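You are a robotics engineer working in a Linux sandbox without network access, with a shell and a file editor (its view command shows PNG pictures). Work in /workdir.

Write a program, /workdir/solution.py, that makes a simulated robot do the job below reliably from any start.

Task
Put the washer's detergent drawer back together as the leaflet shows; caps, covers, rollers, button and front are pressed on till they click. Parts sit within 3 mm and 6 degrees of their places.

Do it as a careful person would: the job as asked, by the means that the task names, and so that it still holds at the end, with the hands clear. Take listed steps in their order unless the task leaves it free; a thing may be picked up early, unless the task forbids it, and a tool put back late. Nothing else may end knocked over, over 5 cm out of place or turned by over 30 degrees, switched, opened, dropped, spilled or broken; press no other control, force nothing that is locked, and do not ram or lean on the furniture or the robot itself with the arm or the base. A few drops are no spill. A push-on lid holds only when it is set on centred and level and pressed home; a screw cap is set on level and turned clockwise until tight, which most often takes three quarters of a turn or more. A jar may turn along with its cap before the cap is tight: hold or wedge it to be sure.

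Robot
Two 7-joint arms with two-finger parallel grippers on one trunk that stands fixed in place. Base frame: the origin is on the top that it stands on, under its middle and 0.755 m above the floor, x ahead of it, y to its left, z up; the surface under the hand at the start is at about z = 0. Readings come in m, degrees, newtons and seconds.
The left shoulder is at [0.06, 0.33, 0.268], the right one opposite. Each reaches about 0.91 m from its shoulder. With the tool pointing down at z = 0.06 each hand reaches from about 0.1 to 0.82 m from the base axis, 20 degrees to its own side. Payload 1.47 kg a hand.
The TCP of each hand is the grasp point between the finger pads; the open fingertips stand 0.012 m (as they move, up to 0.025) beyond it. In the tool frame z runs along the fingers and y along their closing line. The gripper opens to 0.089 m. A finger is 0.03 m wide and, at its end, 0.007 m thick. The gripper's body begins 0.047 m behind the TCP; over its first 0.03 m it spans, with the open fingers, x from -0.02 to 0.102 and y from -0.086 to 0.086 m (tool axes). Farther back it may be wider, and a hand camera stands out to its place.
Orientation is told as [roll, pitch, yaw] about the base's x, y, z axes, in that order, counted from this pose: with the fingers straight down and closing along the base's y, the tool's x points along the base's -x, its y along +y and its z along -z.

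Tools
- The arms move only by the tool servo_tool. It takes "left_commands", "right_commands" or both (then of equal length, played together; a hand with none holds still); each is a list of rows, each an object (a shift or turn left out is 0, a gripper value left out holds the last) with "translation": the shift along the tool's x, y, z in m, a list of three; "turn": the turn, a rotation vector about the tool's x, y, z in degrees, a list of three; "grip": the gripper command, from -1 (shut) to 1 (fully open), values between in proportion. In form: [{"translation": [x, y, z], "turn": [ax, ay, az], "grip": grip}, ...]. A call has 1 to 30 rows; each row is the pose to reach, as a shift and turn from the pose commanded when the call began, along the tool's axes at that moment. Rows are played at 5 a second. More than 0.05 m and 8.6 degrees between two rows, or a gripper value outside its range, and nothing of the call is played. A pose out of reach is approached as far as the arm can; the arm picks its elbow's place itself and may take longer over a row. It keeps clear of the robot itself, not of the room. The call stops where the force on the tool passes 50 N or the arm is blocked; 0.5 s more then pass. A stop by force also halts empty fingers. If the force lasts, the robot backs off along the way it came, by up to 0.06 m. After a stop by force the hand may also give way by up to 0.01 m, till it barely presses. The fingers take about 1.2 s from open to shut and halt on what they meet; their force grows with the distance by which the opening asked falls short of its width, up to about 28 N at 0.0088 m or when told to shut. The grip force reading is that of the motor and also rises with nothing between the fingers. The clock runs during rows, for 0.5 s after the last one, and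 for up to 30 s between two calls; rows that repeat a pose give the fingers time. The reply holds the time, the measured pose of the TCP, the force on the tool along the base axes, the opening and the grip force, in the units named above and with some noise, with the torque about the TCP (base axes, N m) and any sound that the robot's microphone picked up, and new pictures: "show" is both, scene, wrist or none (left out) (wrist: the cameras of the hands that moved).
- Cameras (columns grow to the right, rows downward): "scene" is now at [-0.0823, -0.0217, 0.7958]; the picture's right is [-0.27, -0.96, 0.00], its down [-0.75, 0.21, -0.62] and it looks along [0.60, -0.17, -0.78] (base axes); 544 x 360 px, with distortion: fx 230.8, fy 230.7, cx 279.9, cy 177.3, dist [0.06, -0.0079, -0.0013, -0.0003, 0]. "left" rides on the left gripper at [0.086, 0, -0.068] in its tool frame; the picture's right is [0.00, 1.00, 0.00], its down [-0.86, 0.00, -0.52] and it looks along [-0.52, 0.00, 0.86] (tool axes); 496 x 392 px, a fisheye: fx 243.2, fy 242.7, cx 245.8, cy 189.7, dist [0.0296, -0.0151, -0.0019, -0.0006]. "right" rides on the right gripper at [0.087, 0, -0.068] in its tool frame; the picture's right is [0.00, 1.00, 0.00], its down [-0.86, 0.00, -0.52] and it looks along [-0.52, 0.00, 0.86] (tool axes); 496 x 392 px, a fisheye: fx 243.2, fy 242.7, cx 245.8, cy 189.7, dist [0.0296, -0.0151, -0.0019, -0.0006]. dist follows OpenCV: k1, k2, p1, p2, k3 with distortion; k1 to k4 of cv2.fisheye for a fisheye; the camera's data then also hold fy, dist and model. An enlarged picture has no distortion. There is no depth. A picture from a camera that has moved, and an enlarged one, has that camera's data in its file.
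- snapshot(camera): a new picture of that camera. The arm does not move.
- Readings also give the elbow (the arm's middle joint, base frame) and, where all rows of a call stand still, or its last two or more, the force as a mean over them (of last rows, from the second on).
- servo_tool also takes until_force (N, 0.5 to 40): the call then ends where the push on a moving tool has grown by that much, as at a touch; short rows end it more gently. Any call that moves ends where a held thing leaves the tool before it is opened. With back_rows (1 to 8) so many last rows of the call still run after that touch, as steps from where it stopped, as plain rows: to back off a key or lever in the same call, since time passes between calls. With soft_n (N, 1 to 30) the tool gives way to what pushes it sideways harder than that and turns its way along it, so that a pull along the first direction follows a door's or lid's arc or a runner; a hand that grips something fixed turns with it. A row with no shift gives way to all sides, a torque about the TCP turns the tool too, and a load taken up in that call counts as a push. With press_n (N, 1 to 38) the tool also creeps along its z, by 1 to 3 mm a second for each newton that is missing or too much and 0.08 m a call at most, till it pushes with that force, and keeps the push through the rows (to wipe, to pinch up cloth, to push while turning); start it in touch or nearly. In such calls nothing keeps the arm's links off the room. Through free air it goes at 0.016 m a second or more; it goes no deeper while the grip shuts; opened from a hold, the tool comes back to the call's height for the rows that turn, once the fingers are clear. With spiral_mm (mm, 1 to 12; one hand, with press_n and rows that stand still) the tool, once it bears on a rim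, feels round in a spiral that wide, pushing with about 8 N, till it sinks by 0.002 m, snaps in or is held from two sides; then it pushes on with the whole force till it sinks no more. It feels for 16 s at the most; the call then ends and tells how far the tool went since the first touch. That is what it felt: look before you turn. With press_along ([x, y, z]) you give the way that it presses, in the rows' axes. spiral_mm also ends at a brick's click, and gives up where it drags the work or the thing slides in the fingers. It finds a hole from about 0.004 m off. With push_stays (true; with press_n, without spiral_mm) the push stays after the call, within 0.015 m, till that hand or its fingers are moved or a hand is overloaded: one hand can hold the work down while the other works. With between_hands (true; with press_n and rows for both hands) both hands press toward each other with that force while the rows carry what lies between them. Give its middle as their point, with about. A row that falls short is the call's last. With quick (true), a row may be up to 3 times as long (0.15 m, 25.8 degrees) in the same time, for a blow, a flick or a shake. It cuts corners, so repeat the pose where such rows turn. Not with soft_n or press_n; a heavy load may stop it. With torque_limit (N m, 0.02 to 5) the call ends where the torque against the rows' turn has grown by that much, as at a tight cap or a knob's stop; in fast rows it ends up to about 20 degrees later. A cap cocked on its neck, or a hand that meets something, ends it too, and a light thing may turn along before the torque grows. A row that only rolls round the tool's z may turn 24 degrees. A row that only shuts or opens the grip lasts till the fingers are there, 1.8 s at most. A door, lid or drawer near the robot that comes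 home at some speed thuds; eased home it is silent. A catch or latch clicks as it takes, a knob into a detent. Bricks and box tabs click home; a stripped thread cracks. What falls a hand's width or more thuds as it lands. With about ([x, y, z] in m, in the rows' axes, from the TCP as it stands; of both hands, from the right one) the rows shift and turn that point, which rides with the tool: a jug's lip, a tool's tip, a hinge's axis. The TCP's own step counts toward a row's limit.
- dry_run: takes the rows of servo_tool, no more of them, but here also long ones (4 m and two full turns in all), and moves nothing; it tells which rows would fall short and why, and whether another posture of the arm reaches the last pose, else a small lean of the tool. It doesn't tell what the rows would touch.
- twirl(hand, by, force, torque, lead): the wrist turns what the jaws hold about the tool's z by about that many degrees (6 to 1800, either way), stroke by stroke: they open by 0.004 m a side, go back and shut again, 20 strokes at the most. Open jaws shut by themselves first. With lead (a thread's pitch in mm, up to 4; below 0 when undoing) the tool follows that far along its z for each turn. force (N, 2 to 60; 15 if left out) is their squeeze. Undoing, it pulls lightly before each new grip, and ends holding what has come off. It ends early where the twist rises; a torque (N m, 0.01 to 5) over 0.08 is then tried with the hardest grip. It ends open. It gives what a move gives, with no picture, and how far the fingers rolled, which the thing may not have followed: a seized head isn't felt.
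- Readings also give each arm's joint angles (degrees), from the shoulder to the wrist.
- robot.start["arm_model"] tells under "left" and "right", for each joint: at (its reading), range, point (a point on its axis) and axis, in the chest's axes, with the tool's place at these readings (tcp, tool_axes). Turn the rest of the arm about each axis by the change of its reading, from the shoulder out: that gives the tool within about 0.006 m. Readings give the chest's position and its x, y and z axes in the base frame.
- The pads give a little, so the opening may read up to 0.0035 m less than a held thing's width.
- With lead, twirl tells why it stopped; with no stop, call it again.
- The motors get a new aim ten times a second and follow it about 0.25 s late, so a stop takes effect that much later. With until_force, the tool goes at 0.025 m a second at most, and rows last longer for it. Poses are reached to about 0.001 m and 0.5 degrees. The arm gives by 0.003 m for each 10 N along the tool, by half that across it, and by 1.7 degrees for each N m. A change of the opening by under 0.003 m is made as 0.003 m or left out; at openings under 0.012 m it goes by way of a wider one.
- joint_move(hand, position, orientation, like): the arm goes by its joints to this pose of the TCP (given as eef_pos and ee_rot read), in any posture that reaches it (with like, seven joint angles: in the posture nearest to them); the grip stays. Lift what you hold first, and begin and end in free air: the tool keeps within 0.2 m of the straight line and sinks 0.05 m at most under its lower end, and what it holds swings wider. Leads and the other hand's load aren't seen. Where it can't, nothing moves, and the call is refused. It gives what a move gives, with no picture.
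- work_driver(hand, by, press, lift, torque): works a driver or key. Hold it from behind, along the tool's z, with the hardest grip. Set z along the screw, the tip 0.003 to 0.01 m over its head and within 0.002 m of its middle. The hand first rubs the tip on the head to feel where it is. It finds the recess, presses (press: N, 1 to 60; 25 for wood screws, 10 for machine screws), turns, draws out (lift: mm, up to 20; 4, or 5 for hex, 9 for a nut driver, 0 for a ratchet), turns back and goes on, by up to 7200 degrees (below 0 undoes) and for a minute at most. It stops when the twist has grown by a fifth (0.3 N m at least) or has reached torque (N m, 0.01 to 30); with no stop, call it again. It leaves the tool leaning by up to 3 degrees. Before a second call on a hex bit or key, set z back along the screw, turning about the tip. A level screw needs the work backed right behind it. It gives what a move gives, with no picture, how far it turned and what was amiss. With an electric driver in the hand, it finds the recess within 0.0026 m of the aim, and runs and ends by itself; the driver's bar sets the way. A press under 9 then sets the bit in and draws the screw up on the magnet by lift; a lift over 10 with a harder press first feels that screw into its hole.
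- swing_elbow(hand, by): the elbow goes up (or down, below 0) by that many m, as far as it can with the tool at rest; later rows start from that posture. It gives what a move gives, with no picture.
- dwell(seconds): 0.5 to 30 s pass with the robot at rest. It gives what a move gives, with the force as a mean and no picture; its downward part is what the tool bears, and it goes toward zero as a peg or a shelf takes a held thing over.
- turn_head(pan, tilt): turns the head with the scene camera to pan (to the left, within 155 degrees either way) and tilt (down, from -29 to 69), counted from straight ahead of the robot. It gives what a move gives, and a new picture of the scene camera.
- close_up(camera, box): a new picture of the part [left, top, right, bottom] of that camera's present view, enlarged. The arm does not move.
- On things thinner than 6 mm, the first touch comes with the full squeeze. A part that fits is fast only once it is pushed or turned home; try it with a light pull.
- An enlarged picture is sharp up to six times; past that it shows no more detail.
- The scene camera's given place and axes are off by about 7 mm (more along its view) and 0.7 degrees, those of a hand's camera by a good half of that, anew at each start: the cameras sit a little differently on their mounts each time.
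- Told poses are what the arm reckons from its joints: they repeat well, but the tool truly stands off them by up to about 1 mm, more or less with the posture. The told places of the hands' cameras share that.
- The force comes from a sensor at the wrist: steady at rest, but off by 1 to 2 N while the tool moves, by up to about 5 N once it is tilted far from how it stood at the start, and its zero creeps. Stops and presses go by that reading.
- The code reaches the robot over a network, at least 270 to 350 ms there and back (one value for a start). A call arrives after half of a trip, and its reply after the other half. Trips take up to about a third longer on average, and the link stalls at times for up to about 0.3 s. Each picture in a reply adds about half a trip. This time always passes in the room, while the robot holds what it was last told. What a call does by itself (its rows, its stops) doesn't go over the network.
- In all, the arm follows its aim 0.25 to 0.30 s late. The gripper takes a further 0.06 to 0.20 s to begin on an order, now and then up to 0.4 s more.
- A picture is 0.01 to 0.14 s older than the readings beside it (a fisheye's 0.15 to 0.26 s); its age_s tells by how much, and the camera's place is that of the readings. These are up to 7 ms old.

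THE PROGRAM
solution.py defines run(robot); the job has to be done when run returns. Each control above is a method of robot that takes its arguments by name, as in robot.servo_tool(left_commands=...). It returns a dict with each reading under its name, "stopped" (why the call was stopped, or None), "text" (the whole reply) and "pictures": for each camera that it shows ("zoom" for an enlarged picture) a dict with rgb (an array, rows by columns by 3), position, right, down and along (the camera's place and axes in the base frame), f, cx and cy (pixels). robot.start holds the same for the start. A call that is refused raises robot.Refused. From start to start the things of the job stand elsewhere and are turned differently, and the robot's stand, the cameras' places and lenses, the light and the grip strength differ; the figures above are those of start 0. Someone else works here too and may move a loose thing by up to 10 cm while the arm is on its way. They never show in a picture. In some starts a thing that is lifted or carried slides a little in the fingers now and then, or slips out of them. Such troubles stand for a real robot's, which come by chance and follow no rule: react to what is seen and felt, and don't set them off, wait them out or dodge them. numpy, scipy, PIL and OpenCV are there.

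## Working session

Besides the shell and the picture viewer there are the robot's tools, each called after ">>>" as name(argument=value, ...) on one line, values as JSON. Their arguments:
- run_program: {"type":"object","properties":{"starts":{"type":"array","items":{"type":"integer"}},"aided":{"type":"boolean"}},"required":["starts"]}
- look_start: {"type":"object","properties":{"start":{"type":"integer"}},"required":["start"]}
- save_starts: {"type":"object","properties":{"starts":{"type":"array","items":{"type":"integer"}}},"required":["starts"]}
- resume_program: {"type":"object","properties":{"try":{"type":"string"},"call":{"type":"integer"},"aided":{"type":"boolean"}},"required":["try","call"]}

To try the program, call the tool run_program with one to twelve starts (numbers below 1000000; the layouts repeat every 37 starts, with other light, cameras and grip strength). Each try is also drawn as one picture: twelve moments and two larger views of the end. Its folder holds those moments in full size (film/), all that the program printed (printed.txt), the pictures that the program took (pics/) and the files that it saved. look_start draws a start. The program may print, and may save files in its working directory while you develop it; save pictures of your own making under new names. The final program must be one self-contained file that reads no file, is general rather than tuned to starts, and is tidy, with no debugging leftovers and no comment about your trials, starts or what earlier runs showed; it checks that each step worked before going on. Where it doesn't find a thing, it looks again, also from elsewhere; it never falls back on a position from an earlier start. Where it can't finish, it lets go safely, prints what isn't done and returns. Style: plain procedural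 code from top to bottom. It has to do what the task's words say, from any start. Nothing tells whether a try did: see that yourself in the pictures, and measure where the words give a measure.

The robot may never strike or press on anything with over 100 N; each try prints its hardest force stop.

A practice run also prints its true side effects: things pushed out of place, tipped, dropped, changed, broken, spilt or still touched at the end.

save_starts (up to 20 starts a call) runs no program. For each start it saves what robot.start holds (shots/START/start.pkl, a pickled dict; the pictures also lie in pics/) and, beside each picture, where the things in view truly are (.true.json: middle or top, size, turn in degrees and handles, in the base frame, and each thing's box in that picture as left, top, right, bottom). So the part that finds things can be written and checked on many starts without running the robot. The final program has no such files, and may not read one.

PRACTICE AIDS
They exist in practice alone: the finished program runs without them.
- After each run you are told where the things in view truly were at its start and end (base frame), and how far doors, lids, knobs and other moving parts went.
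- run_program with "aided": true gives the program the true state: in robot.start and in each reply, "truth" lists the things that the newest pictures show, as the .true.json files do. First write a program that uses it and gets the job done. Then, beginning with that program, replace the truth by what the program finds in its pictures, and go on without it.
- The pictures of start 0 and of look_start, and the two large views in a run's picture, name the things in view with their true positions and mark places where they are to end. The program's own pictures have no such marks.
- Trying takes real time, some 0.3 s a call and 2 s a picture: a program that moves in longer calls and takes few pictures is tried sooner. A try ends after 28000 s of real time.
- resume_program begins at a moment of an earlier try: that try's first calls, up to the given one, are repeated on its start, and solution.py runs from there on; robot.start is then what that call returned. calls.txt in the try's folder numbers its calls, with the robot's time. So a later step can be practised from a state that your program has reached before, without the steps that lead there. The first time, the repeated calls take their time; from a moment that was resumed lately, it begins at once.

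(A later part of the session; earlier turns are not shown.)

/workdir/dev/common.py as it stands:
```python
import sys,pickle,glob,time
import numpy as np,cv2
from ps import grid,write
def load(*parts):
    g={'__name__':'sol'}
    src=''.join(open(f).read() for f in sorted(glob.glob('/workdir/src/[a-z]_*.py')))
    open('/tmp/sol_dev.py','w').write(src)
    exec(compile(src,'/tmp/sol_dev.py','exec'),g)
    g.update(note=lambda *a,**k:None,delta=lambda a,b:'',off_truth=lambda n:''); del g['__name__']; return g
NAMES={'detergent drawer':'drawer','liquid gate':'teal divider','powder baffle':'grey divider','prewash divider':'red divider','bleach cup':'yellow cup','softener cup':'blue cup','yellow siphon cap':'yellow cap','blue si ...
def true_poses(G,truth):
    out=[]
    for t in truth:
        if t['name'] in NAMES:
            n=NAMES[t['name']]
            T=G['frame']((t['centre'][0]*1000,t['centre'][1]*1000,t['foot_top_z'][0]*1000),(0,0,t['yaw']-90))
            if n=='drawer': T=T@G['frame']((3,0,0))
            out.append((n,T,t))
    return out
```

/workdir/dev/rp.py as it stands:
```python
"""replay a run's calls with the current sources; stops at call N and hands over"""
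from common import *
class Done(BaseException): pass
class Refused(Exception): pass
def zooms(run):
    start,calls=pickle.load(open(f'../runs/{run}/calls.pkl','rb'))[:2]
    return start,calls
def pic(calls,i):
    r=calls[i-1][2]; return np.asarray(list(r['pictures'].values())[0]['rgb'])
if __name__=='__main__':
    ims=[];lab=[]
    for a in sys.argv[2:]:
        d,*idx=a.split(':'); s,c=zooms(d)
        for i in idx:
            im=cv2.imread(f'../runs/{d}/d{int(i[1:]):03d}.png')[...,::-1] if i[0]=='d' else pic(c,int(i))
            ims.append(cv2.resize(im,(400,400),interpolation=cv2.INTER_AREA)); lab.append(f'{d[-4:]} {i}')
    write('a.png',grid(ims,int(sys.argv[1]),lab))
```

```bash
cd /workdir; sed -n 72,100p runs/024_start16/log.txt | cut -c1-200; grep -h "cup down\|cup seen" runs/024*/log.txt runs/018*/log.txt | cut -c1-170
```

```text
117 244 blue cup plan False 38
121 280 blue cup seen 0.83 [-0.6 0.6 1.4 0.3 -0.4 0.0] off [-1.7, 0.6, 0.0] yaw -0.4 tilt 0 [461.  62.  71.  -0.  35.   0. 179.] 42.8 <d16>
124 287 blue cup down False False [-0.4 -0.7 0.0 -0.1 -0.1 -0.0]
125 289 blue cup gripped 42.7 [0.5 1.3 0.6]
128 301 blue cup set down True [-1.0 -0.8 1.1 0.1 -0.2 0.0] [ 633. -108.   32.  -42.  -24.    0.  120.] 96
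134 313 drawer 0.91 [0.4 -0.2 -0.1 -0.0 -0.1 -0.0]
141 327 blue cup recognised 0.77 [0.76, 0.75, 0.73, 0.73, 0.73]
141 327 blue cup inspected [ 655. -147.   20.] 0.77 off [-1.9, 0.7, 0.0] yaw 49.9 tilt 90 <d17>
141 327 blue cup plan True 119
145 361 blue cup seen 0.8 [-1.0 0.9 -0.3 0.6 0.1 -0.1] off [-1.9, 0.7, 0.0] yaw 49.9 tilt 90 [ 636. -111.   47.  -48.  -27.    0.  120.] 42.8 <d18>
148 368 blue cup down False False [-0.3 0.3 -0.2 -0.2 0.1 0.2]
149 371 blue cup gripped 42.3 [ 0.6 -1.1 -3.3]
152 379 drawer 0.81 [0.5 -0.3 -0.1 -0.1 0.1 0.1]
155 381 drawer 0.75 [-0.1 -0.3 -0.1 -0.0 -0.0 0.1]
156 381 head 0.79 [0.0 0.0 0.0 -0.0 -0.0 0.0]
156 381 blue cup in hand [0.74, 0.74] [-0.0 -0.8 3.8 -0.3 0.2 -0.1] <d19>
158 387 blue cup enter [0. 0. 0.] [0.6 -0.0 -4.2 0.1 0.2 -0.1] [0.4 2.  0.3]
160 391 blue cup level [-0.6 -0.1 -3.3 0.2 0.2 0.0] [0.4 1.6 0.2]
161 394 blue cup in 2 [-0.2 0.2 -0.0 0.0 -0.3 -0.1] [0.6 1.4 1.4]
165 399 drawer 0.79 [1.4 0.4 -0.1 -0.0 -0.1 -0.1]
166 399 head 0.8 [0.0 0.0 0.0 -0.0 -0.0 0.0]
166 399 blue cup after 0.71 [0.1 -0.2 -0.2 -0.4 0.2 0.2] off [-1.7, 0.8, -0.7] yaw 0.0 tilt 0 <d20>
166 399 yellow cup plan True 0
170 406 yellow cup seen 0.9 [0.0 -0.1 -0.3 -0.1 0.1 -0.0] off [-1.5, 0.4, 0.0] yaw -0.1 tilt 0 [474. -40.  69.  -0.   0.   0. 180.] 42.8 <d21>
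173 413 yellow cup down False False [-0.1 0.3 0.4 -0.1 -0.1 -0.0]
174 415 yellow cup gripped 42.3 [ 0.4 -0.2  0.2]
177 421 drawer 0.78 [-1.0 0.2 0.3 0.1 0.2 -0.2]
180 424 drawer 0.67 [0.0 -0.2 0.2 0.0 0.1 0.0]
181 424 head 0.81 [0.0 -0.0 0.0 0.0 -0.0 0.0]
102 223 blue cup seen 0.84 [0.3 0.4 -0.1 0.5 0.1 -0.5] off [-2.5, -0.1, 0.0] yaw 0.5 tilt 0 [473.  83.  69.   0.   0.  -0. 180.] 42.8 <d14>
105 230 blue cup down False False [-0.2 0.5 0.5 -0.0 -0.1 -0.3]
127 266 yellow cup seen 0.93 [0.3 0.5 -0.2 0.3 0.1 -0.3] off [-2.2, -0.1, -0.0] yaw 0.4 tilt 0 [473.  10.  69.   0.   0.  -0. 180.] 42.8 <d17>
130 272 yellow cup down False False [-0.3 -0.0 0.3 -0.0 0.2 0.1]
102 215 blue cup seen 0.84 [0.3 0.3 -0.5 0.2 0.0 -0.0] off [-0.7, -1.6, 0.0] yaw -0.0 tilt 0 [475. 131.  69.   0.   0.  -0. 180.] 42.8 <d14>
105 221 blue cup down False False [0.2 -0.5 0.3 -0.2 -0.1 -0.1]
127 255 yellow cup seen 0.94 [0.1 0.4 -0.3 -0.0 0.1 -0.3] off [-0.7, -1.8, 0.0] yaw 0.3 tilt 0 [475.  59.  69.  -0.   0.   0. 180.] 42.8 <d17>
130 262 yellow cup down False False [0.1 -0.3 -0.0 -0.1 -0.0 0.1]
102 215 blue cup seen 0.83 [-0.0 0.9 -0.6 -0.3 0.2 0.9] off [-1.6, -0.5, 0.0] yaw -0.9 tilt 0 [474.  34.  69.  -0.   0.   0. 180.] 42.8 <d14>
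105 222 blue cup down True False [-0.1 -1.4 -7.9 0.3 0.1 -0.3]
121 280 blue cup seen 0.83 [-0.6 0.6 1.4 0.3 -0.4 0.0] off [-1.7, 0.6, 0.0] yaw -0.4 tilt 0 [461.  62.  71.  -0.  35.   0. 179.] 42.8 <d16>
124 287 blue cup down False False [-0.4 -0.7 0.0 -0.1 -0.1 -0.0]
145 361 blue cup seen 0.8 [-1.0 0.9 -0.3 0.6 0.1 -0.1] off [-1.9, 0.7, 0.0] yaw 49.9 tilt 90 [ 636. -111.   47.  -48.  -27.    0.  120.] 42.8 <d18>
148 368 blue cup down False False [-0.3 0.3 -0.2 -0.2 0.1 0.2]
170 406 yellow cup seen 0.9 [0.0 -0.1 -0.3 -0.1 0.1 -0.0] off [-1.5, 0.4, 0.0] yaw -0.1 tilt 0 [474. -40.  69.  -0.   0.   0. 180.] 42.8 <d21>
173 413 yellow cup down False False [-0.1 0.3 0.4 -0.1 -0.1 -0.0]
146 376 blue cup seen 0.84 [0.1 -0.1 -0.3 -0.4 0.1 0.2] off [-1.2, -1.0, -0.0] yaw -0.2 tilt 0 [526. 108.  69.  -0.   0.   0. 184.] 42.8 <d15>
149 383 blue cup down True False [0.5 -0.5 -9.7 0.5 0.2 0.1]
165 421 blue cup seen 0.86 [-0.3 0.4 -0.3 0.2 -0.1 -0.0] off [-0.4, -0.7, 0.0] yaw -0.5 tilt 0 [535. 139.  79.   1. -15.   0. 184.] 42.8 <d17>
168 428 blue cup down False False [0.9 -0.7 -1.8 0.2 0.1 0.1]
186 488 blue cup seen 0.9 [-0.4 0.4 -0.2 0.3 0.0 -0.1] off [-1.2, -0.7, 0.0] yaw 0.1 tilt 0 [611. -73.  64.   0.   0.  -0. 176.] 42.8 <d19>
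189 494 blue cup down False False [0.1 -0.3 0.2 0.4 0.0 0.0]
211 529 yellow cup seen 0.93 [-0.7 0.3 -0.6 -0.0 0.2 0.1] off [-0.6, -1.0, 0.0] yaw 0.1 tilt 0 [557.  53.  69.  -0.   0.   0. 181.] 42.8 <d22>
214 536 yellow cup down False False [0.2 0.3 0.1 0.1 0.0 0.1]
198 486 blue cup seen 0.85 [-0.4 1.1 -0.5 0.2 0.2 0.0] off [0.3, -1.1, -0.0] yaw -0.0 tilt 0 [475.  33.  69.   0.   0.  -0. 180.] 42.8 <d23>
201 493 blue cup down False False [-0.6 0.2 0.5 0.1 -0.2 0.0]
218 553 blue cup seen 0.9 [-0.4 0.1 0.0 -0.1 0.1 0.2] off [0.4, 0.3, 0.4] yaw -10.6 tilt 90 [524.  78.  47.  -1.  15.   0. 182.] 52.0 <d25>
221 559 blue cup down False False [0.2 0.3 -0.0 0.2 -0.1 -0.1]
242 629 blue cup seen 0.76 [-0.7 0.3 -0.1 0.1 -0.0 0.3] off [0.5, -0.6, 0.4] yaw -5.2 tilt 90 [ 527. -130.   51.    0.   35.   -0.  180.] 52.0 <d27>
245 636 blue cup down False False [0.2 0.0 0.1 0.2 0.1 -0.0]
266 712 blue cup seen 0.9 [1.5 0.0 -0.5 0.3 -0.3 0.2] off [0.8, -0.0, 0.0] yaw 56.8 tilt 90 [ 494. -134.   69.   -0.  -35.    0.  180.] 42.8 <d29>
269 718 blue cup down False False [-0.1 -0.2 0.2 -0.1 -0.1 -0.1]
290 785 blue cup seen 0.87 [-0.3 0.5 -0.3 0.4 0.2 0.0] off [1.1, -0.3, 0.0] yaw 0.1 tilt 0 [ 532. -129.   64.    0.    0.   -0.  180.] 42.8 <d31>
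293 792 blue cup down False False [0.1 -0.0 -0.3 0.0 -0.1 0.3]
315 825 yellow cup seen 0.93 [-0.3 0.0 -0.5 0.1 0.2 0.0] off [0.6, -0.5, 0.0] yaw 0.0 tilt 0 [476. -41.  69.   0.   0.  -0. 180.] 42.8 <d34>
318 832 yellow cup down False False [0.5 0.4 0.3 0.1 0.1 0.0]
144 359 blue cup seen 0.92 [0.3 0.3 -0.3 -0.0 0.1 0.1] off [-1.3, -0.0, 0.0] yaw -0.1 tilt 0 [524.  33.  69.  -0.   0.   0. 180.] 42.8 <d15>
147 366 blue cup down False False [0.4 0.1 0.2 -0.1 0.1 0.1]
169 399 yellow cup seen 0.96 [0.2 0.5 -0.2 0.1 0.1 0.1] off [-1.6, -0.0, 0.0] yaw 0.2 tilt 0 [529. -38.  69.   0.   0.  -0. 178.] 42.8 <d18>
172 406 yellow cup down False False [0.5 0.3 0.2 0.2 0.2 0.0]
137 277 blue cup seen 0.84 [-0.3 0.1 -0.3 0.1 0.1 0.0] off [0.2, -0.5, -0.0] yaw -0.0 tilt 0 [475. 133.  69.   0.   0.  -0. 180.] 42.8 <d14>
140 284 blue cup down False False [-1.1 0.1 1.0 -0.2 0.1 -0.2]
162 320 yellow cup seen 0.92 [-0.6 -0.0 -0.6 0.0 0.2 -0.6] off [0.3, -0.5, -0.0] yaw 0.6 tilt 0 [475.  59.  69.   0.   0.  -0. 180.] 42.8 <d17>
165 327 yellow cup down False False [-0.1 0.0 0.3 0.1 -0.0 -0.1]
118 266 blue cup seen 0.91 [0.2 0.1 -0.3 0.0 0.1 -0.2] off [-0.0, 0.3, 0.0] yaw 0.3 tilt 0 [475.  83.  69.   0.   0.  -0. 180.] 42.8 <d14>
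121 273 blue cup down False False [0.6 0.5 0.1 -0.0 -0.2 -0.3]
143 307 yellow cup seen 0.86 [0.3 0.5 -0.0 0.4 0.1 0.1] off [0.1, -0.0, -0.0] yaw -0.0 tilt 0 [476.  10.  69.   0.   0.  -0. 180.] 42.8 <d17>
146 314 yellow cup down False False [-0.0 0.7 -0.1 -0.0 0.0 -0.1]
99 208 blue cup seen 0.89 [-0.2 0.4 -0.9 -0.0 0.1 0.2] off [1.2, -0.5, -0.0] yaw -0.3 tilt 0 [476.  33.  68.  -0.   0.   0. 180.] 42.8 <d12>
102 214 blue cup down False False [0.5 0.5 0.7 -0.2 0.0 -0.1]
124 248 yellow cup seen 0.92 [-0.0 0.1 -0.5 0.1 0.0 -0.1] off [1.3, -0.0, -0.0] yaw -0.0 tilt 0 [476. -40.  69.   0.   0.  -0. 180.] 42.8 <d15>
127 255 yellow cup down False False [-0.2 -0.2 0.2 -0.0 -0.1 -0.1]
98 207 blue cup seen 0.91 [0.4 0.5 -0.4 -0.1 0.1 0.0] off [0.3, -1.2, 0.0] yaw -0.1 tilt 0 [476.  32.  69.  -0.   0.   0. 180.] 42.8 <d12>
101 213 blue cup down False False [-0.1 0.3 -0.2 0.2 -0.1 -0.0]
123 248 yellow cup seen 0.87 [0.4 1.1 -0.1 0.5 0.1 -0.2] off [0.2, -1.3, -0.0] yaw 0.1 tilt 0 [476. -41.  69.   1.   0.  -0. 180.] 42.8 <d15>
126 255 yellow cup down False False [-0.3 0.4 0.1 -0.1 -0.1 -0.0]
```

View /workdir/dev/a.png

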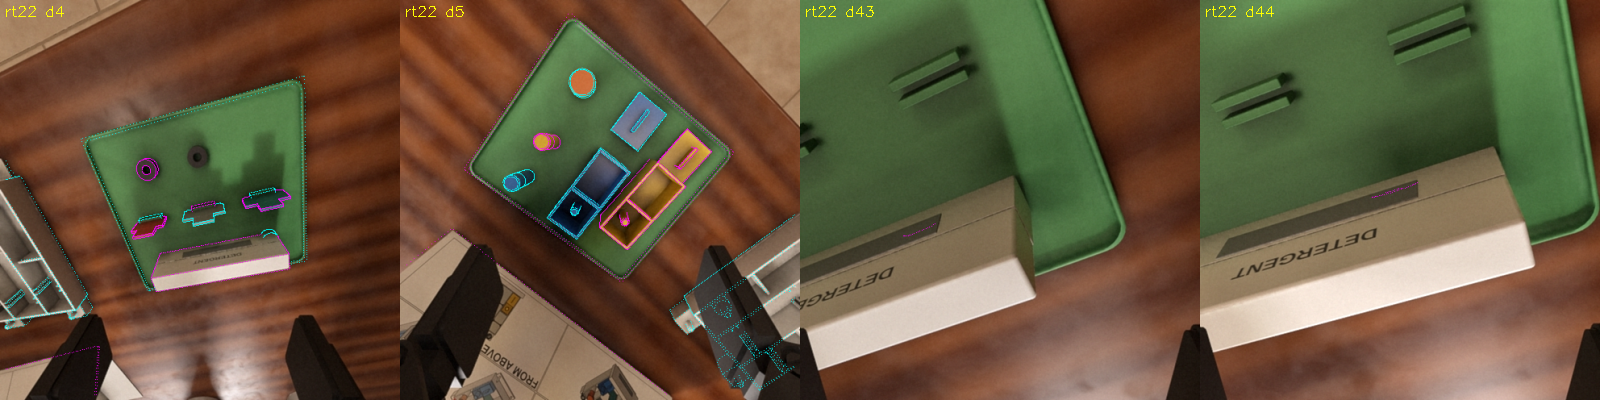

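```bash
cd /workdir; sed -n 64,72p runs/024_start16/log.txt | cut -c1-200; sed -n 96,104p runs/024_start22/log.txt | cut -c1-200; python3 - <<'E'
import pickle
for run,n in ('024_start16',105),('024_start22',149):
    start,calls=pickle.load(open(f'/workdir/runs/{run}/calls.pkl','rb'))[:2]
    for i in range(n-4,n+1):
        r=calls[i][2]; print(i+1,calls[i][0],r['time_s'],r.get('heard'),r['right_eef_pos'],r['right_ee_rot'],r['right_contact_force'],r['right_moment'],r['right_width'],r['right_joint angles'],r['right_elbow'])
    for i in (n-5,n+2,n+5):
        while not calls[i][2].get('truth'): i+=1
        print(i+1,[(t['name'],t['centre']) for t in calls[i][2]['truth'] if 'cup' in t['name'] or 'cap' in t['name']])
E
cd dev; python3 rp.py 4 024_start16:d14:102:d15 024_start22:d15:146:d16
```

```text
105 222 blue cup down True False [-0.1 -1.4 -7.9 0.3 0.1 -0.3]
106 224 MISHAP blue cup the hand has met something on its way down [473.  35.  97.]
110 229 drawer 0.92 [-0.6 0.9 0.2 -0.0 -0.2 -0.1]
117 244 yellow cup recognised 0.82 [0.83, 0.0]
117 244 blue cap recognised 0.66 [0.66]
117 244 yellow cap recognised 0.69 [0.69, 0.23]
117 244 blue cup recognised 0.78 [0.78, 0.77, 0.74, 0.73, 0.73]
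117 244 blue cup inspected [473.  33.  20.] 0.78 off [-1.7, 0.6, 0.0] yaw -0.4 tilt 0 <d15>
117 244 blue cup plan False 38
149 383 blue cup down True False [0.5 -0.5 -9.7 0.5 0.2 0.1]
150 384 MISHAP blue cup the hand has met something on its way down [526. 110.  99.]
154 390 drawer 0.89 [-0.0 0.1 -0.1 0.0 -0.1 -0.1]
161 404 yellow cup recognised 0.81 [0.78, 0.0]
161 404 blue cap recognised 0.7 [0.7]
161 404 yellow cap recognised 0.78 [0.78, 0.23]
161 404 blue cup recognised 0.9 [0.9, 0.9, 0.9, 0.1, 0.0]
161 404 blue cup inspected [526. 108.  20.] 0.9 off [-0.4, -0.7, 0.0] yaw -0.5 tilt 0 <d16>
161 404 blue cup plan True 22Traceback (most recent call last):
  File "<stdin>", line 5, in <module>
KeyError: 'time_s'
```

```bash
cd /workdir; ls; ls src dev runs | head -150; wc -l src/*.py
```

```text
__pycache__
dev
pics
runs
shots
solution.py
src
start0
dev:
__pycache__
a.png
b.png
build.sh
colstat.py
common.py
drawer_par.pkl
drawer_par2.pkl
ds.py
dump.py
dump2.py
f2.py
f3.py
f4.py
f5.py
f6.py
fit_drawer.py
fits.py
lib0.py
pfit.py
ps.py
rect.py
replay.py
rp.py
scenes.png
sheet.py
sv.py
t3.py
t4.py
t5.py
t6.py
t7.py
t8.py
t_det.py
t_det2.py
t_plan.py
t_tumble.py
tri.py
x_drop.py
x_dry.py
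x_log.py
x_stop.py
x_survey.py

runs:
003_start22
004_start5
005_start5
006_start2
006_start3
006_start5
007_start3
008_start5
009_start5
010_start5
011_start0
011_start1
011_start10
011_start11
011_start12
011_start25
011_start29
011_start4
011_start6
011_start7
011_start8
011_start9
012_start10
012_start4
012_start6
013_start10
013_start4
013_start6
014_start10
015_start1
015_start10
015_start4
015_start6
015_start8
015_start9
016_start10
016_start4
016_start6
016_start8
017_start4
018_start0
018_start10
018_start4
018_start6
019_start3
020_start3
021_start22
021_start3
021_start7
022_start18
022_start19
022_start24
022_start7
023_start19
023_start2
023_start22
023_start24
023_start3
023_start31
024_start1
024_start13
024_start16
024_start22
024_start6
024_start7

src:
a_shapes.py
b_arms.py
c_vision.py
d_things.py
e_finding.py
f_plans.py
g_handling.py
h_leaflet.py
z_run.py
  210 src/a_shapes.py
  212 src/b_arms.py
  271 src/c_vision.py
  191 src/d_things.py
  253 src/e_finding.py
  171 src/f_plans.py
  238 src/g_handling.py
  113 src/h_leaflet.py
   40 src/z_run.py
 1699 total
```

```bash
cd /workdir; cat src/a_shapes.py src/b_arms.py
```

```text
"""Puts the washer's detergent drawer back together.

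Lengths are in mm, angles in degrees, and poses are 4 x 4 matrices in the robot's base frame.
Every thing is found by laying a model of its edges over the camera pictures. A check that fails
raises RuntimeError; the part is then looked for again, and its step is repeated.
"""
import cv2
import numpy as np
from numpy.linalg import inv, norm
from scipy.spatial import cKDTree
from scipy.spatial.transform import Rotation

# ---------------------------------------------------------------------------------- frames

X, Y, Z = np.eye(3)


def frame(at=(0, 0, 0), turn=(0, 0, 0)):
    """The pose (or stack of poses) with this origin and this rotation vector."""
    at, turn = np.asarray(at, float), np.asarray(turn, float)
    pose = np.zeros(np.broadcast_shapes(at.shape, turn.shape)[:-1] + (4, 4))
    pose[..., :3, :3] = Rotation.from_rotvec(turn, degrees=True).as_matrix()
    pose[..., :3, 3] = at
    pose[..., 3, 3] = 1
    return pose


def spin(angle):
    return frame(turn=angle * Z)


def carry(pose, points):
    return np.asarray(points, float) @ pose[:3, :3].T + pose[:3, 3]


def raised(pose, height):
    return frame(height * Z) @ pose


def turn_of(pose):
    return Rotation.from_matrix(pose[:3, :3]).as_rotvec(degrees=True)


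def yaw_of(pose):
    return np.degrees(np.arctan2(pose[1, 0], pose[0, 0]))


def tilt_of(pose):
    return np.degrees(np.arccos(np.clip(pose[2, 2], -1, 1)))


def angle_between(a, b):
    return np.degrees(np.arccos(np.clip(unit(a) @ unit(b), -1, 1)))


def aligning(a, b):
    """The shortest turn that takes the direction a to b."""
    axis = np.cross(a, b)
    return frame(turn=angle_between(a, b) * unit(axis if norm(axis) > 1e-6 else np.cross(a, X + 2 * Y)))


def about(point, motion):
    """The motion with its turn taken about this point."""
    return frame(point) @ motion @ frame(-np.asarray(point))


def bearing(angle):
    return np.array([np.cos(np.radians(angle)), np.sin(np.radians(angle)), 0])


def unit(vectors):
    return vectors / np.maximum(norm(vectors, axis=-1, keepdims=True), 1e-9)


# ---------------------------------------------------------------------------------- shapes


def box(x0, x1, y0, y1, z0, z1):
    return [min(x0, x1), min(y0, y1), z0], [max(x0, x1), max(y0, y1), z1]


def drum(x, y, radius, z0, z1, top_radius=None):
    return x, y, radius, top_radius or radius, z0, z1


def inside(shape, points, margin=0.0):
    """Which points lie in the shape grown by the margin."""
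    points = points[:, None]
    low, high = shape["boxes"][:, 0] - margin, shape["boxes"][:, 1] + margin
    x, y, r0, r1, z0, z1 = shape["drums"].T
    z = points[..., 2]
    radius = r0 + (r1 - r0) * np.clip((z - z0) / (z1 - z0), 0, 1) + margin
    in_drum = (np.hypot(points[..., 0] - x, points[..., 1] - y) < radius) & (z > z0 - margin) & (z < z1 + margin)
    return ((points > low) & (points < high)).all(2).any(1) | in_drum.any(1)


def screened(shape, points, eye, shrink=0.15):
    """Which points the shape hides from the eye."""
    ray = eye - points
    ray = np.where(np.abs(ray) < 1e-6, 1e-6, ray)[:, None]
    points = points[:, None]
    a, b = (shape["boxes"][:, 0] + shrink - points) / ray, (shape["boxes"][:, 1] - shrink - points) / ray
    enter, leave = np.minimum(a, b).max(2), np.maximum(a, b).min(2)
    hidden = ((enter < leave) & (leave > 0) & (enter < 1)).any(1)
    x, y, r0, r1, z0, z1 = shape["drums"].T
    dx, dy = points[..., 0] - x, points[..., 1] - y
    square, mixed = ray[..., 0] ** 2 + ray[..., 1] ** 2, dx * ray[..., 0] + dy * ray[..., 1]
    gap = mixed ** 2 - square * (dx ** 2 + dy ** 2 - (np.minimum(r0, r1) - shrink) ** 2)
    root = np.sqrt(np.maximum(gap, 0))
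    a, b = (z0 + shrink - points[..., 2]) / ray[..., 2], (z1 - shrink - points[..., 2]) / ray[..., 2]
    enter = np.maximum((-mixed - root) / square, np.minimum(a, b))
    leave = np.minimum((-mixed + root) / square, np.maximum(a, b))
    return hidden | ((gap > 0) & (enter < leave) & (leave > 0) & (enter < 1)).any(1)


def steps(start, end, step):
    count = max(1, int(round(abs(end - start) / step)))
    return start + (np.arange(count) + 0.5) * (end - start) / count


def solid(boxes=(), drums=(), rings=(), step=1.5):
    """A shape made of boxes and upright drums, with points along its outer edges and on its skin."""
    shape = {"boxes": np.array(boxes, float).reshape(-1, 2, 3), "drums": np.array(drums, float).reshape(-1, 6)}
    points, along, skin = [], [], []
    for corners in shape["boxes"]:
        for axis in range(3):
            a, b = (axis + 1) % 3, (axis + 2) % 3
            run = steps(*corners[:, axis], step)
            across = [0.2 * (i * np.eye(3)[a] + j * np.eye(3)[b]) for i in (-1, 1) for j in (-1, 1)]
            for at_a in corners[:, a]:
                for at_b in corners[:, b]:
                    edge = np.zeros((len(run), 3))
                    edge[:, axis], edge[:, a], edge[:, b] = run, at_a, at_b
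                    edge = edge[sum(inside(shape, edge + shift).astype(int) for shift in across) == 1]
                    points.append(edge)
                    along.append(np.tile(np.eye(3)[axis], (len(edge), 1)))
        spans = [np.linspace(low, high, 2 + int((high - low) / (3 * step))) for low, high in corners.T]
        skin.append(np.stack(np.meshgrid(*spans), -1).reshape(-1, 3))
    circles = list(rings)
    for x, y, r0, r1, z0, z1 in shape["drums"]:
        circles += [(x, y, r0, z0), (x, y, r1, z1)]
        skin += [[x, y, z] + r0 * bearing(angle)[None] for z in np.linspace(z0, z1, 2 + int((z1 - z0) / (3 * step)))
                 for angle in range(0, 360, 30)]
    for x, y, radius, z in dict.fromkeys(circles):
        outward = np.array([bearing(angle) for angle in steps(0, 360, 57 * step / max(radius, 5))])
        edge = [x, y, z] + radius * outward
        if (x, y, radius, z) not in rings:
            free = ~inside(shape, edge + 0.3 * outward, 0.05)
            edge, outward = edge[free], outward[free]
        points.append(edge)
        along.append(np.cross(Z, outward))
    skin = np.vstack(skin)
    shape.update(points=np.vstack(points), along=np.vstack(along), step=step, skin=skin[~inside(shape, skin, -0.3)],
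                 middle=(skin.min(0) + skin.max(0)) / 2, radius=norm(np.ptp(skin, axis=0)) / 2)
    return shape


def walls(length, width, height, thick, floor):
    return [box(-length, length, -width, width, 0, floor)] + [
        wall for side in (-1, 1) for wall in (box(-length, length, side * width, side * (width - thick), 0, height),
                                              box(side * length, side * (length - thick), -width, width, 0, height))]


def drawer_shape():
    """The drawer: x runs toward its front, y to the left."""
    boxes, drums = walls(100, 78, 42, 3, 4) + [box(100, 123, -70, 70, 0, 4.5)], []
    for side in (-1, 1):
        boxes += [box(-100, 100, 28 * side, 31 * side, 0, 42), box(-8, -5, 31 * side, 75 * side, 0, 30),
                  box(-129, -100, 44 * side, 74 * side, 0, 23.5)]
        for x, y, foot, top in (-116, 59 * side, 23.5, 39), (112, 55 * side, 4, 34):
            drums += [drum(x, y, 4, foot, top - 2), drum(x, y, 4, top - 2, top, 2.5)]
        for x, y, half in (-70, 0, 28), (20, 0, 28), (-55, -53, 22):
            for rib in (-1, 1):
                span = y + side * half, y + side * (half - 4)
                boxes += [box(x + 1.9 * rib, x + 4.9 * rib, *span, 3, 38), box(x + 3.7 * rib, x + 4.9 * rib, *span, 3, 42)]
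    drums += [drum(-65, 53, 11, 3, 33), drum(-65, 53, 5, 33, 45), drum(-65, 53, 5, 45, 47, 3.5)]
    return solid(boxes, drums, step=2)


def divider_shape(half):
    return solid([box(-1.5, 1.5, -half, half, 4, 38), box(-1.5, 1.5, 3 - half, half - 3, 0, 4),
                  box(-1.5, 1.5, -12.8, 12.8, 38, 60)], step=1)


DRAWER = drawer_shape()
NARROW_DIVIDER, WIDE_DIVIDER = divider_shape(21.15), divider_shape(27.15)
CUP = solid(walls(50, 21.4, 52, 2.4, 2.4) + [box(-6, -3.6, -19, 19, 41, 52)],
            [drum(-28, 0, 5, 2.4, 40), drum(-28, 0, 5, 40, 42, 3.5)])
CAP = solid(drums=[drum(0, 0, 9, 0, 60.5), drum(0, 0, 9, 60.5, 62, 7.5)], rings=[(0, 0, 9.05, 39.5), (0, 0, 5.6, 0)], step=1)
COVER = solid([box(-25, 25, -18.5, 18.5, 0, 7), box(-28, 28, -21.5, 21.5, 7, 9.5), box(-15, 15, -2, 2, 9.5, 26)], step=1)
BUTTON = solid(drums=[drum(0, 0, 11, 0, 17.6), drum(0, 0, 15, 17.6, 26.7), drum(0, 0, 15, 26.7, 28, 13.6)], step=1)
ROLLER = solid(drums=[drum(0, 0, 12, 0, 14)], rings=[(0, 0, 5.3, 0), (0, 0, 5.3, 14)], step=1)
FRONT = solid([box(-11, 11, -88, 88, 0, 70)], step=2)
TRAY = solid(walls(115, 130, 11, 4, 5), step=2)
HOLDER = solid([box(-6, 6, -16, 16, 0, 12)])
LEAFLET = solid([box(-150, 150, -210, 210, -4, 0)], step=5)


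def fingertip(width):
    """How far the fingertips stand beyond the TCP at this opening."""
    return np.sqrt(55 ** 2 - (width / 2 - 8.9) ** 2) - 29.7


def hand_boxes(width):
    """The body, camera, fingers and knuckles of a hand, in its tool frame."""
    tip, boxes = fingertip(width), [box(-20, 20, -50, 50, -80, -47), box(-42, 42, -52, 52, -290, -80), box(20, 102, -22, 22, -110, -47)]
    for side in (-1, 1):
        for thick, begin, end in (7, 0, 13), (13, 13, 36), (22, 36, 52), (38, 52, 66), (46, 66, 90):
            boxes.append(box(-15, 15, side * width / 2, side * (width / 2 + thick), tip - end, tip - begin))
    return boxes


# ---------------------------------------------------------------------------------- arms

SHOULDER = {"left": np.array([60, 330, 268.0]), "right": np.array([60, -330, 268.0])}
FINGERS_DOWN = np.diag([-1.0, 1, -1, 1])
FULL_WIDTH = 88.8
HAND = "right"  # the one that fits the parts

link = {}       # the robot and its latest readings
aims = {}       # the pose that each hand is commanded to
lenses = {}     # for each camera: a whole picture, its told place, the correction to that, and its colour cast


def ask(name, **arguments):
    reply = getattr(link["robot"], name)(**arguments)
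    link.update(reply)
    link["clicks"] += "snap" in str(reply.get("heard"))
    return reply


def tool(hand):
    pose = frame(1000 * np.array(link[hand + "_eef_pos"]))
    pose[:3, :3] = Rotation.from_euler("xyz", link[hand + "_ee_rot"], degrees=True).as_matrix()
    return pose @ FINGERS_DOWN


def opening(hand):
    return 1000 * link[hand + "_width"]


def tool_pose(at, yaw, lean=0):
    """Fingers down, turned by the yaw, then leaning their tips toward the camera's side."""
    return frame(at) @ spin(yaw) @ frame(turn=lean * Y) @ FINGERS_DOWN


def outward(hand, at):
    return np.degrees(np.arctan2(at[1] - SHOULDER[hand][1], at[0] - SHOULDER[hand][0]))


def stance(hand, pose):
    """A tool pose as place, lean and yaw, the yaw counted so that no path crosses the wrist's stop."""
    axis = np.cross(-Z, pose[:3, 2])
    lean = unit(axis) * np.degrees(np.arctan2(norm(axis), -pose[2, 2]))
    stop = outward(hand, pose[:3, 3])
    yaw = (yaw_of(frame(turn=-lean) @ pose @ FINGERS_DOWN) - stop) % 360 + stop
    return np.r_[pose[:3, 3], lean, yaw]


def lean_of(pose):
    return angle_between(pose[:3, 2], -Z)


def drawn_back(pose, distance):
    return pose @ frame(-distance * Z)


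def wrist(hand, pose):
    """The middle of the wrist, which sits beside the tool's axis, toward the shoulder."""
    arm = SHOULDER[hand] - carry(pose, -247 * Z)
    return SHOULDER[hand] - arm + 76 * unit(arm - (arm @ pose[:3, 2]) * pose[:3, 2])


def reaches(hand, pose):
    return 200 < norm(wrist(hand, pose) - SHOULDER[hand]) < 632 and 30 < stance(hand, pose)[6] - outward(hand, pose[:3, 3]) < 330


def grip_value(width):
    return float(np.clip(2 * width / FULL_WIDTH - 1, -1, 1))


def route(hand, start, goals, pace=35, rest=0):
    """Poses at most pace mm apart that lead through the goals, with rest more at each."""
    path, here = [], stance(hand, start)
    for goal in goals:
        change = stance(hand, goal) - here
        count = int(max(1, np.ceil(norm(change[:3]) / pace), np.ceil((norm(change[3:6]) + abs(change[6])) / min(8, 2 * pace))))
        for step in here + change * np.arange(1, count + 1)[:, None] / count:
            path.append(frame(step[:3], step[3:6]) @ spin(step[6]) @ FINGERS_DOWN)
        path += path[-1:] * rest
        here = here + change
    return path


def rows_for(hand, path):
    return [{"translation": (step[:3, 3] / 1000).tolist(), "turn": turn_of(step).tolist()} for step in inv(aims[hand]) @ np.array(path)]


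def passable(hand, *goals):
    """Whether the arm could follow the tool through the goals."""
    path = route(hand, aims[hand], goals)
    rows = rows_for(hand, path[::-1 - len(path) // 30][::-1])
    return "fall short" not in link["robot"].dry_run(**{hand + "_commands": rows})["text"]


def play(paths, width=None, **options):
    """Takes each hand along its list of poses. Returns whether that was ended by the touch that the options ask for."""
    while any(paths.values()):
        count = min(next((i for i, pose in enumerate(path[:30]) if norm(turn_of(inv(aims[hand]) @ pose)) > 165), min(30, len(path)))
                    for hand, path in paths.items())
        commands = {hand + "_commands": rows_for(hand, path[:count]) for hand, path in paths.items()}
        for rows in commands.values() if width is not None else []:
            rows[0]["grip"] = grip_value(width)
        stopped = ask("servo_tool", **commands, **options)["stopped"]
        if not stopped and "out of reach" in link["text"] and any(offset(path[count - 1], tool(hand)) > 4 for hand, path in paths.items()):
            stopped = "the arm has fallen short"
        touched = "as much as was asked" in str(stopped)
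        for hand, path in paths.items():
            aims[hand] = halted_at(hand, [aims[hand]] + path[:count]) if touched else tool(hand) if stopped else path[count - 1]
        if touched:
            return True
        if stopped:
            raise RuntimeError(stopped)
        paths = {hand: path[count:] for hand, path in paths.items()}
    return False


def move(hand, *goals, pace=35, rest=1, **options):
    return play({hand: route(hand, aims[hand], goals, pace, rest)}, **options)


def halted_at(hand, path):
    """Where a stop has left the commanded pose: on the path, abreast of the tool."""
    between = [a @ frame(share * (inv(a) @ b)[:3, 3], share * turn_of(inv(a) @ b))
               for a, b in zip(path, path[1:]) for share in np.linspace(0, 1, 21)]
    nearest = min(between, key=lambda pose: offset(pose, tool(hand)))
    return nearest if offset(nearest, tool(hand)) < 4 else tool(hand)


def offset(pose, other):
    return norm(pose[:3, 3] - other[:3, 3]) + norm(turn_of(inv(pose) @ other))


def trim_aim(hand):
    """In free air the tool stands at its commanded pose, so their difference is an error in the reckoning."""
    error = inv(aims[hand]) @ tool(hand)
    share = 0.3 if offset(np.eye(4), error) < 2 else 1
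    aims[hand] = aims[hand] @ frame(share * error[:3, 3], share * turn_of(error))


def force(hand):
    return np.array(link[hand + "_contact_force"])


def set_fingers(hand, width):
    ask("servo_tool", **{hand + "_commands": [{"grip": grip_value(width)}] * 3})


def unfold(hand, at):
    """Brings the arm into its elbow-up posture, with the camera on the far side of the hand."""
    swing = outward(hand, at) * (1 if hand == "right" else -1)
    ask("joint_move", hand=hand, position=(np.array(at) / 1000).tolist(), orientation=[0, 0, 180],
        like=[swing, 0, 0, 90, 0, 90, swing])
    aims[hand] = tool(hand)


# ---------------------------------------------------------------------------------- pictures


def camera_pose(picture):
    pose = frame(1000 * np.array(picture["position"]))
    pose[:3, :3] = Rotation.from_matrix(np.c_[picture["right"], picture["down"], picture["along"]]).as_matrix()
    return pose


def robot_parts():
    """Shapes and poses of the hands and arms, for what they hide."""
    parts = []
    for hand in SHOULDER:
        pose = tool(hand)
        parts.append(({"boxes": np.array(hand_boxes(opening(hand))), "drums": np.zeros((0, 6))}, pose))
        joints = [SHOULDER[hand] * [1, 1, 0], SHOULDER[hand], 1000 * np.array(link[hand + "_elbow"]), carry(pose, -247 * Z)]
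        for a, b in zip(joints, joints[1:]):
            limb = frame(a)
            limb[:3, :3] = Rotation.align_vectors([b - a], [Z])[0].as_matrix()
            parts.append(({"boxes": np.zeros((0, 2, 3)), "drums": np.array([drum(0, 0, 80, -50, norm(b - a) + 50)])}, limb))
    return parts


def look(camera, point, radius):
    """A close-up of the ball around the point."""
    lens = lenses[camera]
    whole = lens["picture"]
    ray = carry(inv((tool(camera) if camera in SHOULDER else np.eye(4)) @ lens["place"] @ lens["correction"]), point)
    spread = np.arctan2(norm(ray[:2]), ray[2]) + np.arctan(radius / norm(ray)) * np.array([-1, 1])
    if whole["model"] != "fisheye":
        spread = np.tan(spread.clip(-1.2, 1.2))
    spread = whole["f"] * spread * (1 + whole["dist"][0] * spread ** 2 + whole["dist"][1] * spread ** 4)
    half = np.clip(np.ptp(spread) / 2, 42, 150)
    size = np.array(whole["rgb"].shape[1::-1])
    middle = np.clip([whole["cx"], whole["cy"]] + spread.mean() * unit(ray[:2]), half, size - half)
    corners = [int(value) for value in np.r_[middle - half, middle + half]]
    picture = ask("close_up", camera=camera, box=corners)["pictures"]["zoom"]
    return {"rgb": np.asarray(picture["rgb"]), "f": picture["f"], "centre": np.array([picture["cx"], picture["cy"]]),
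            "told": camera_pose(picture), "camera": camera, "robot": robot_parts()}


def viewpoint(point, distance, yaw, slant, lean=0):
    """The tool pose from which the camera sees the point at this distance and slant from the vertical."""
    pose = tool_pose((0, 0, 0), yaw, lean)
    eye = point + distance * (np.cos(np.radians(slant)) * Z - np.sin(np.radians(slant)) * bearing(yaw))
    return frame(eye - carry(pose, lenses[HAND]["place"][:3, 3])) @ pose


def connect(robot):
    link.clear()
    link.update(robot.start, robot=robot, clicks=0)
    aims.update({hand: tool(hand) for hand in SHOULDER})
    pictures = dict(robot.start["pictures"], **ask("turn_head", pan=-16, tilt=52)["pictures"])
    for camera, picture in pictures.items():
        lenses[camera] = {"picture": picture, "place": inv(aims.get(camera, np.eye(4))) @ camera_pose(picture),
                          "correction": np.eye(4), "white": np.array([1.1, 1, 0.9])}
```

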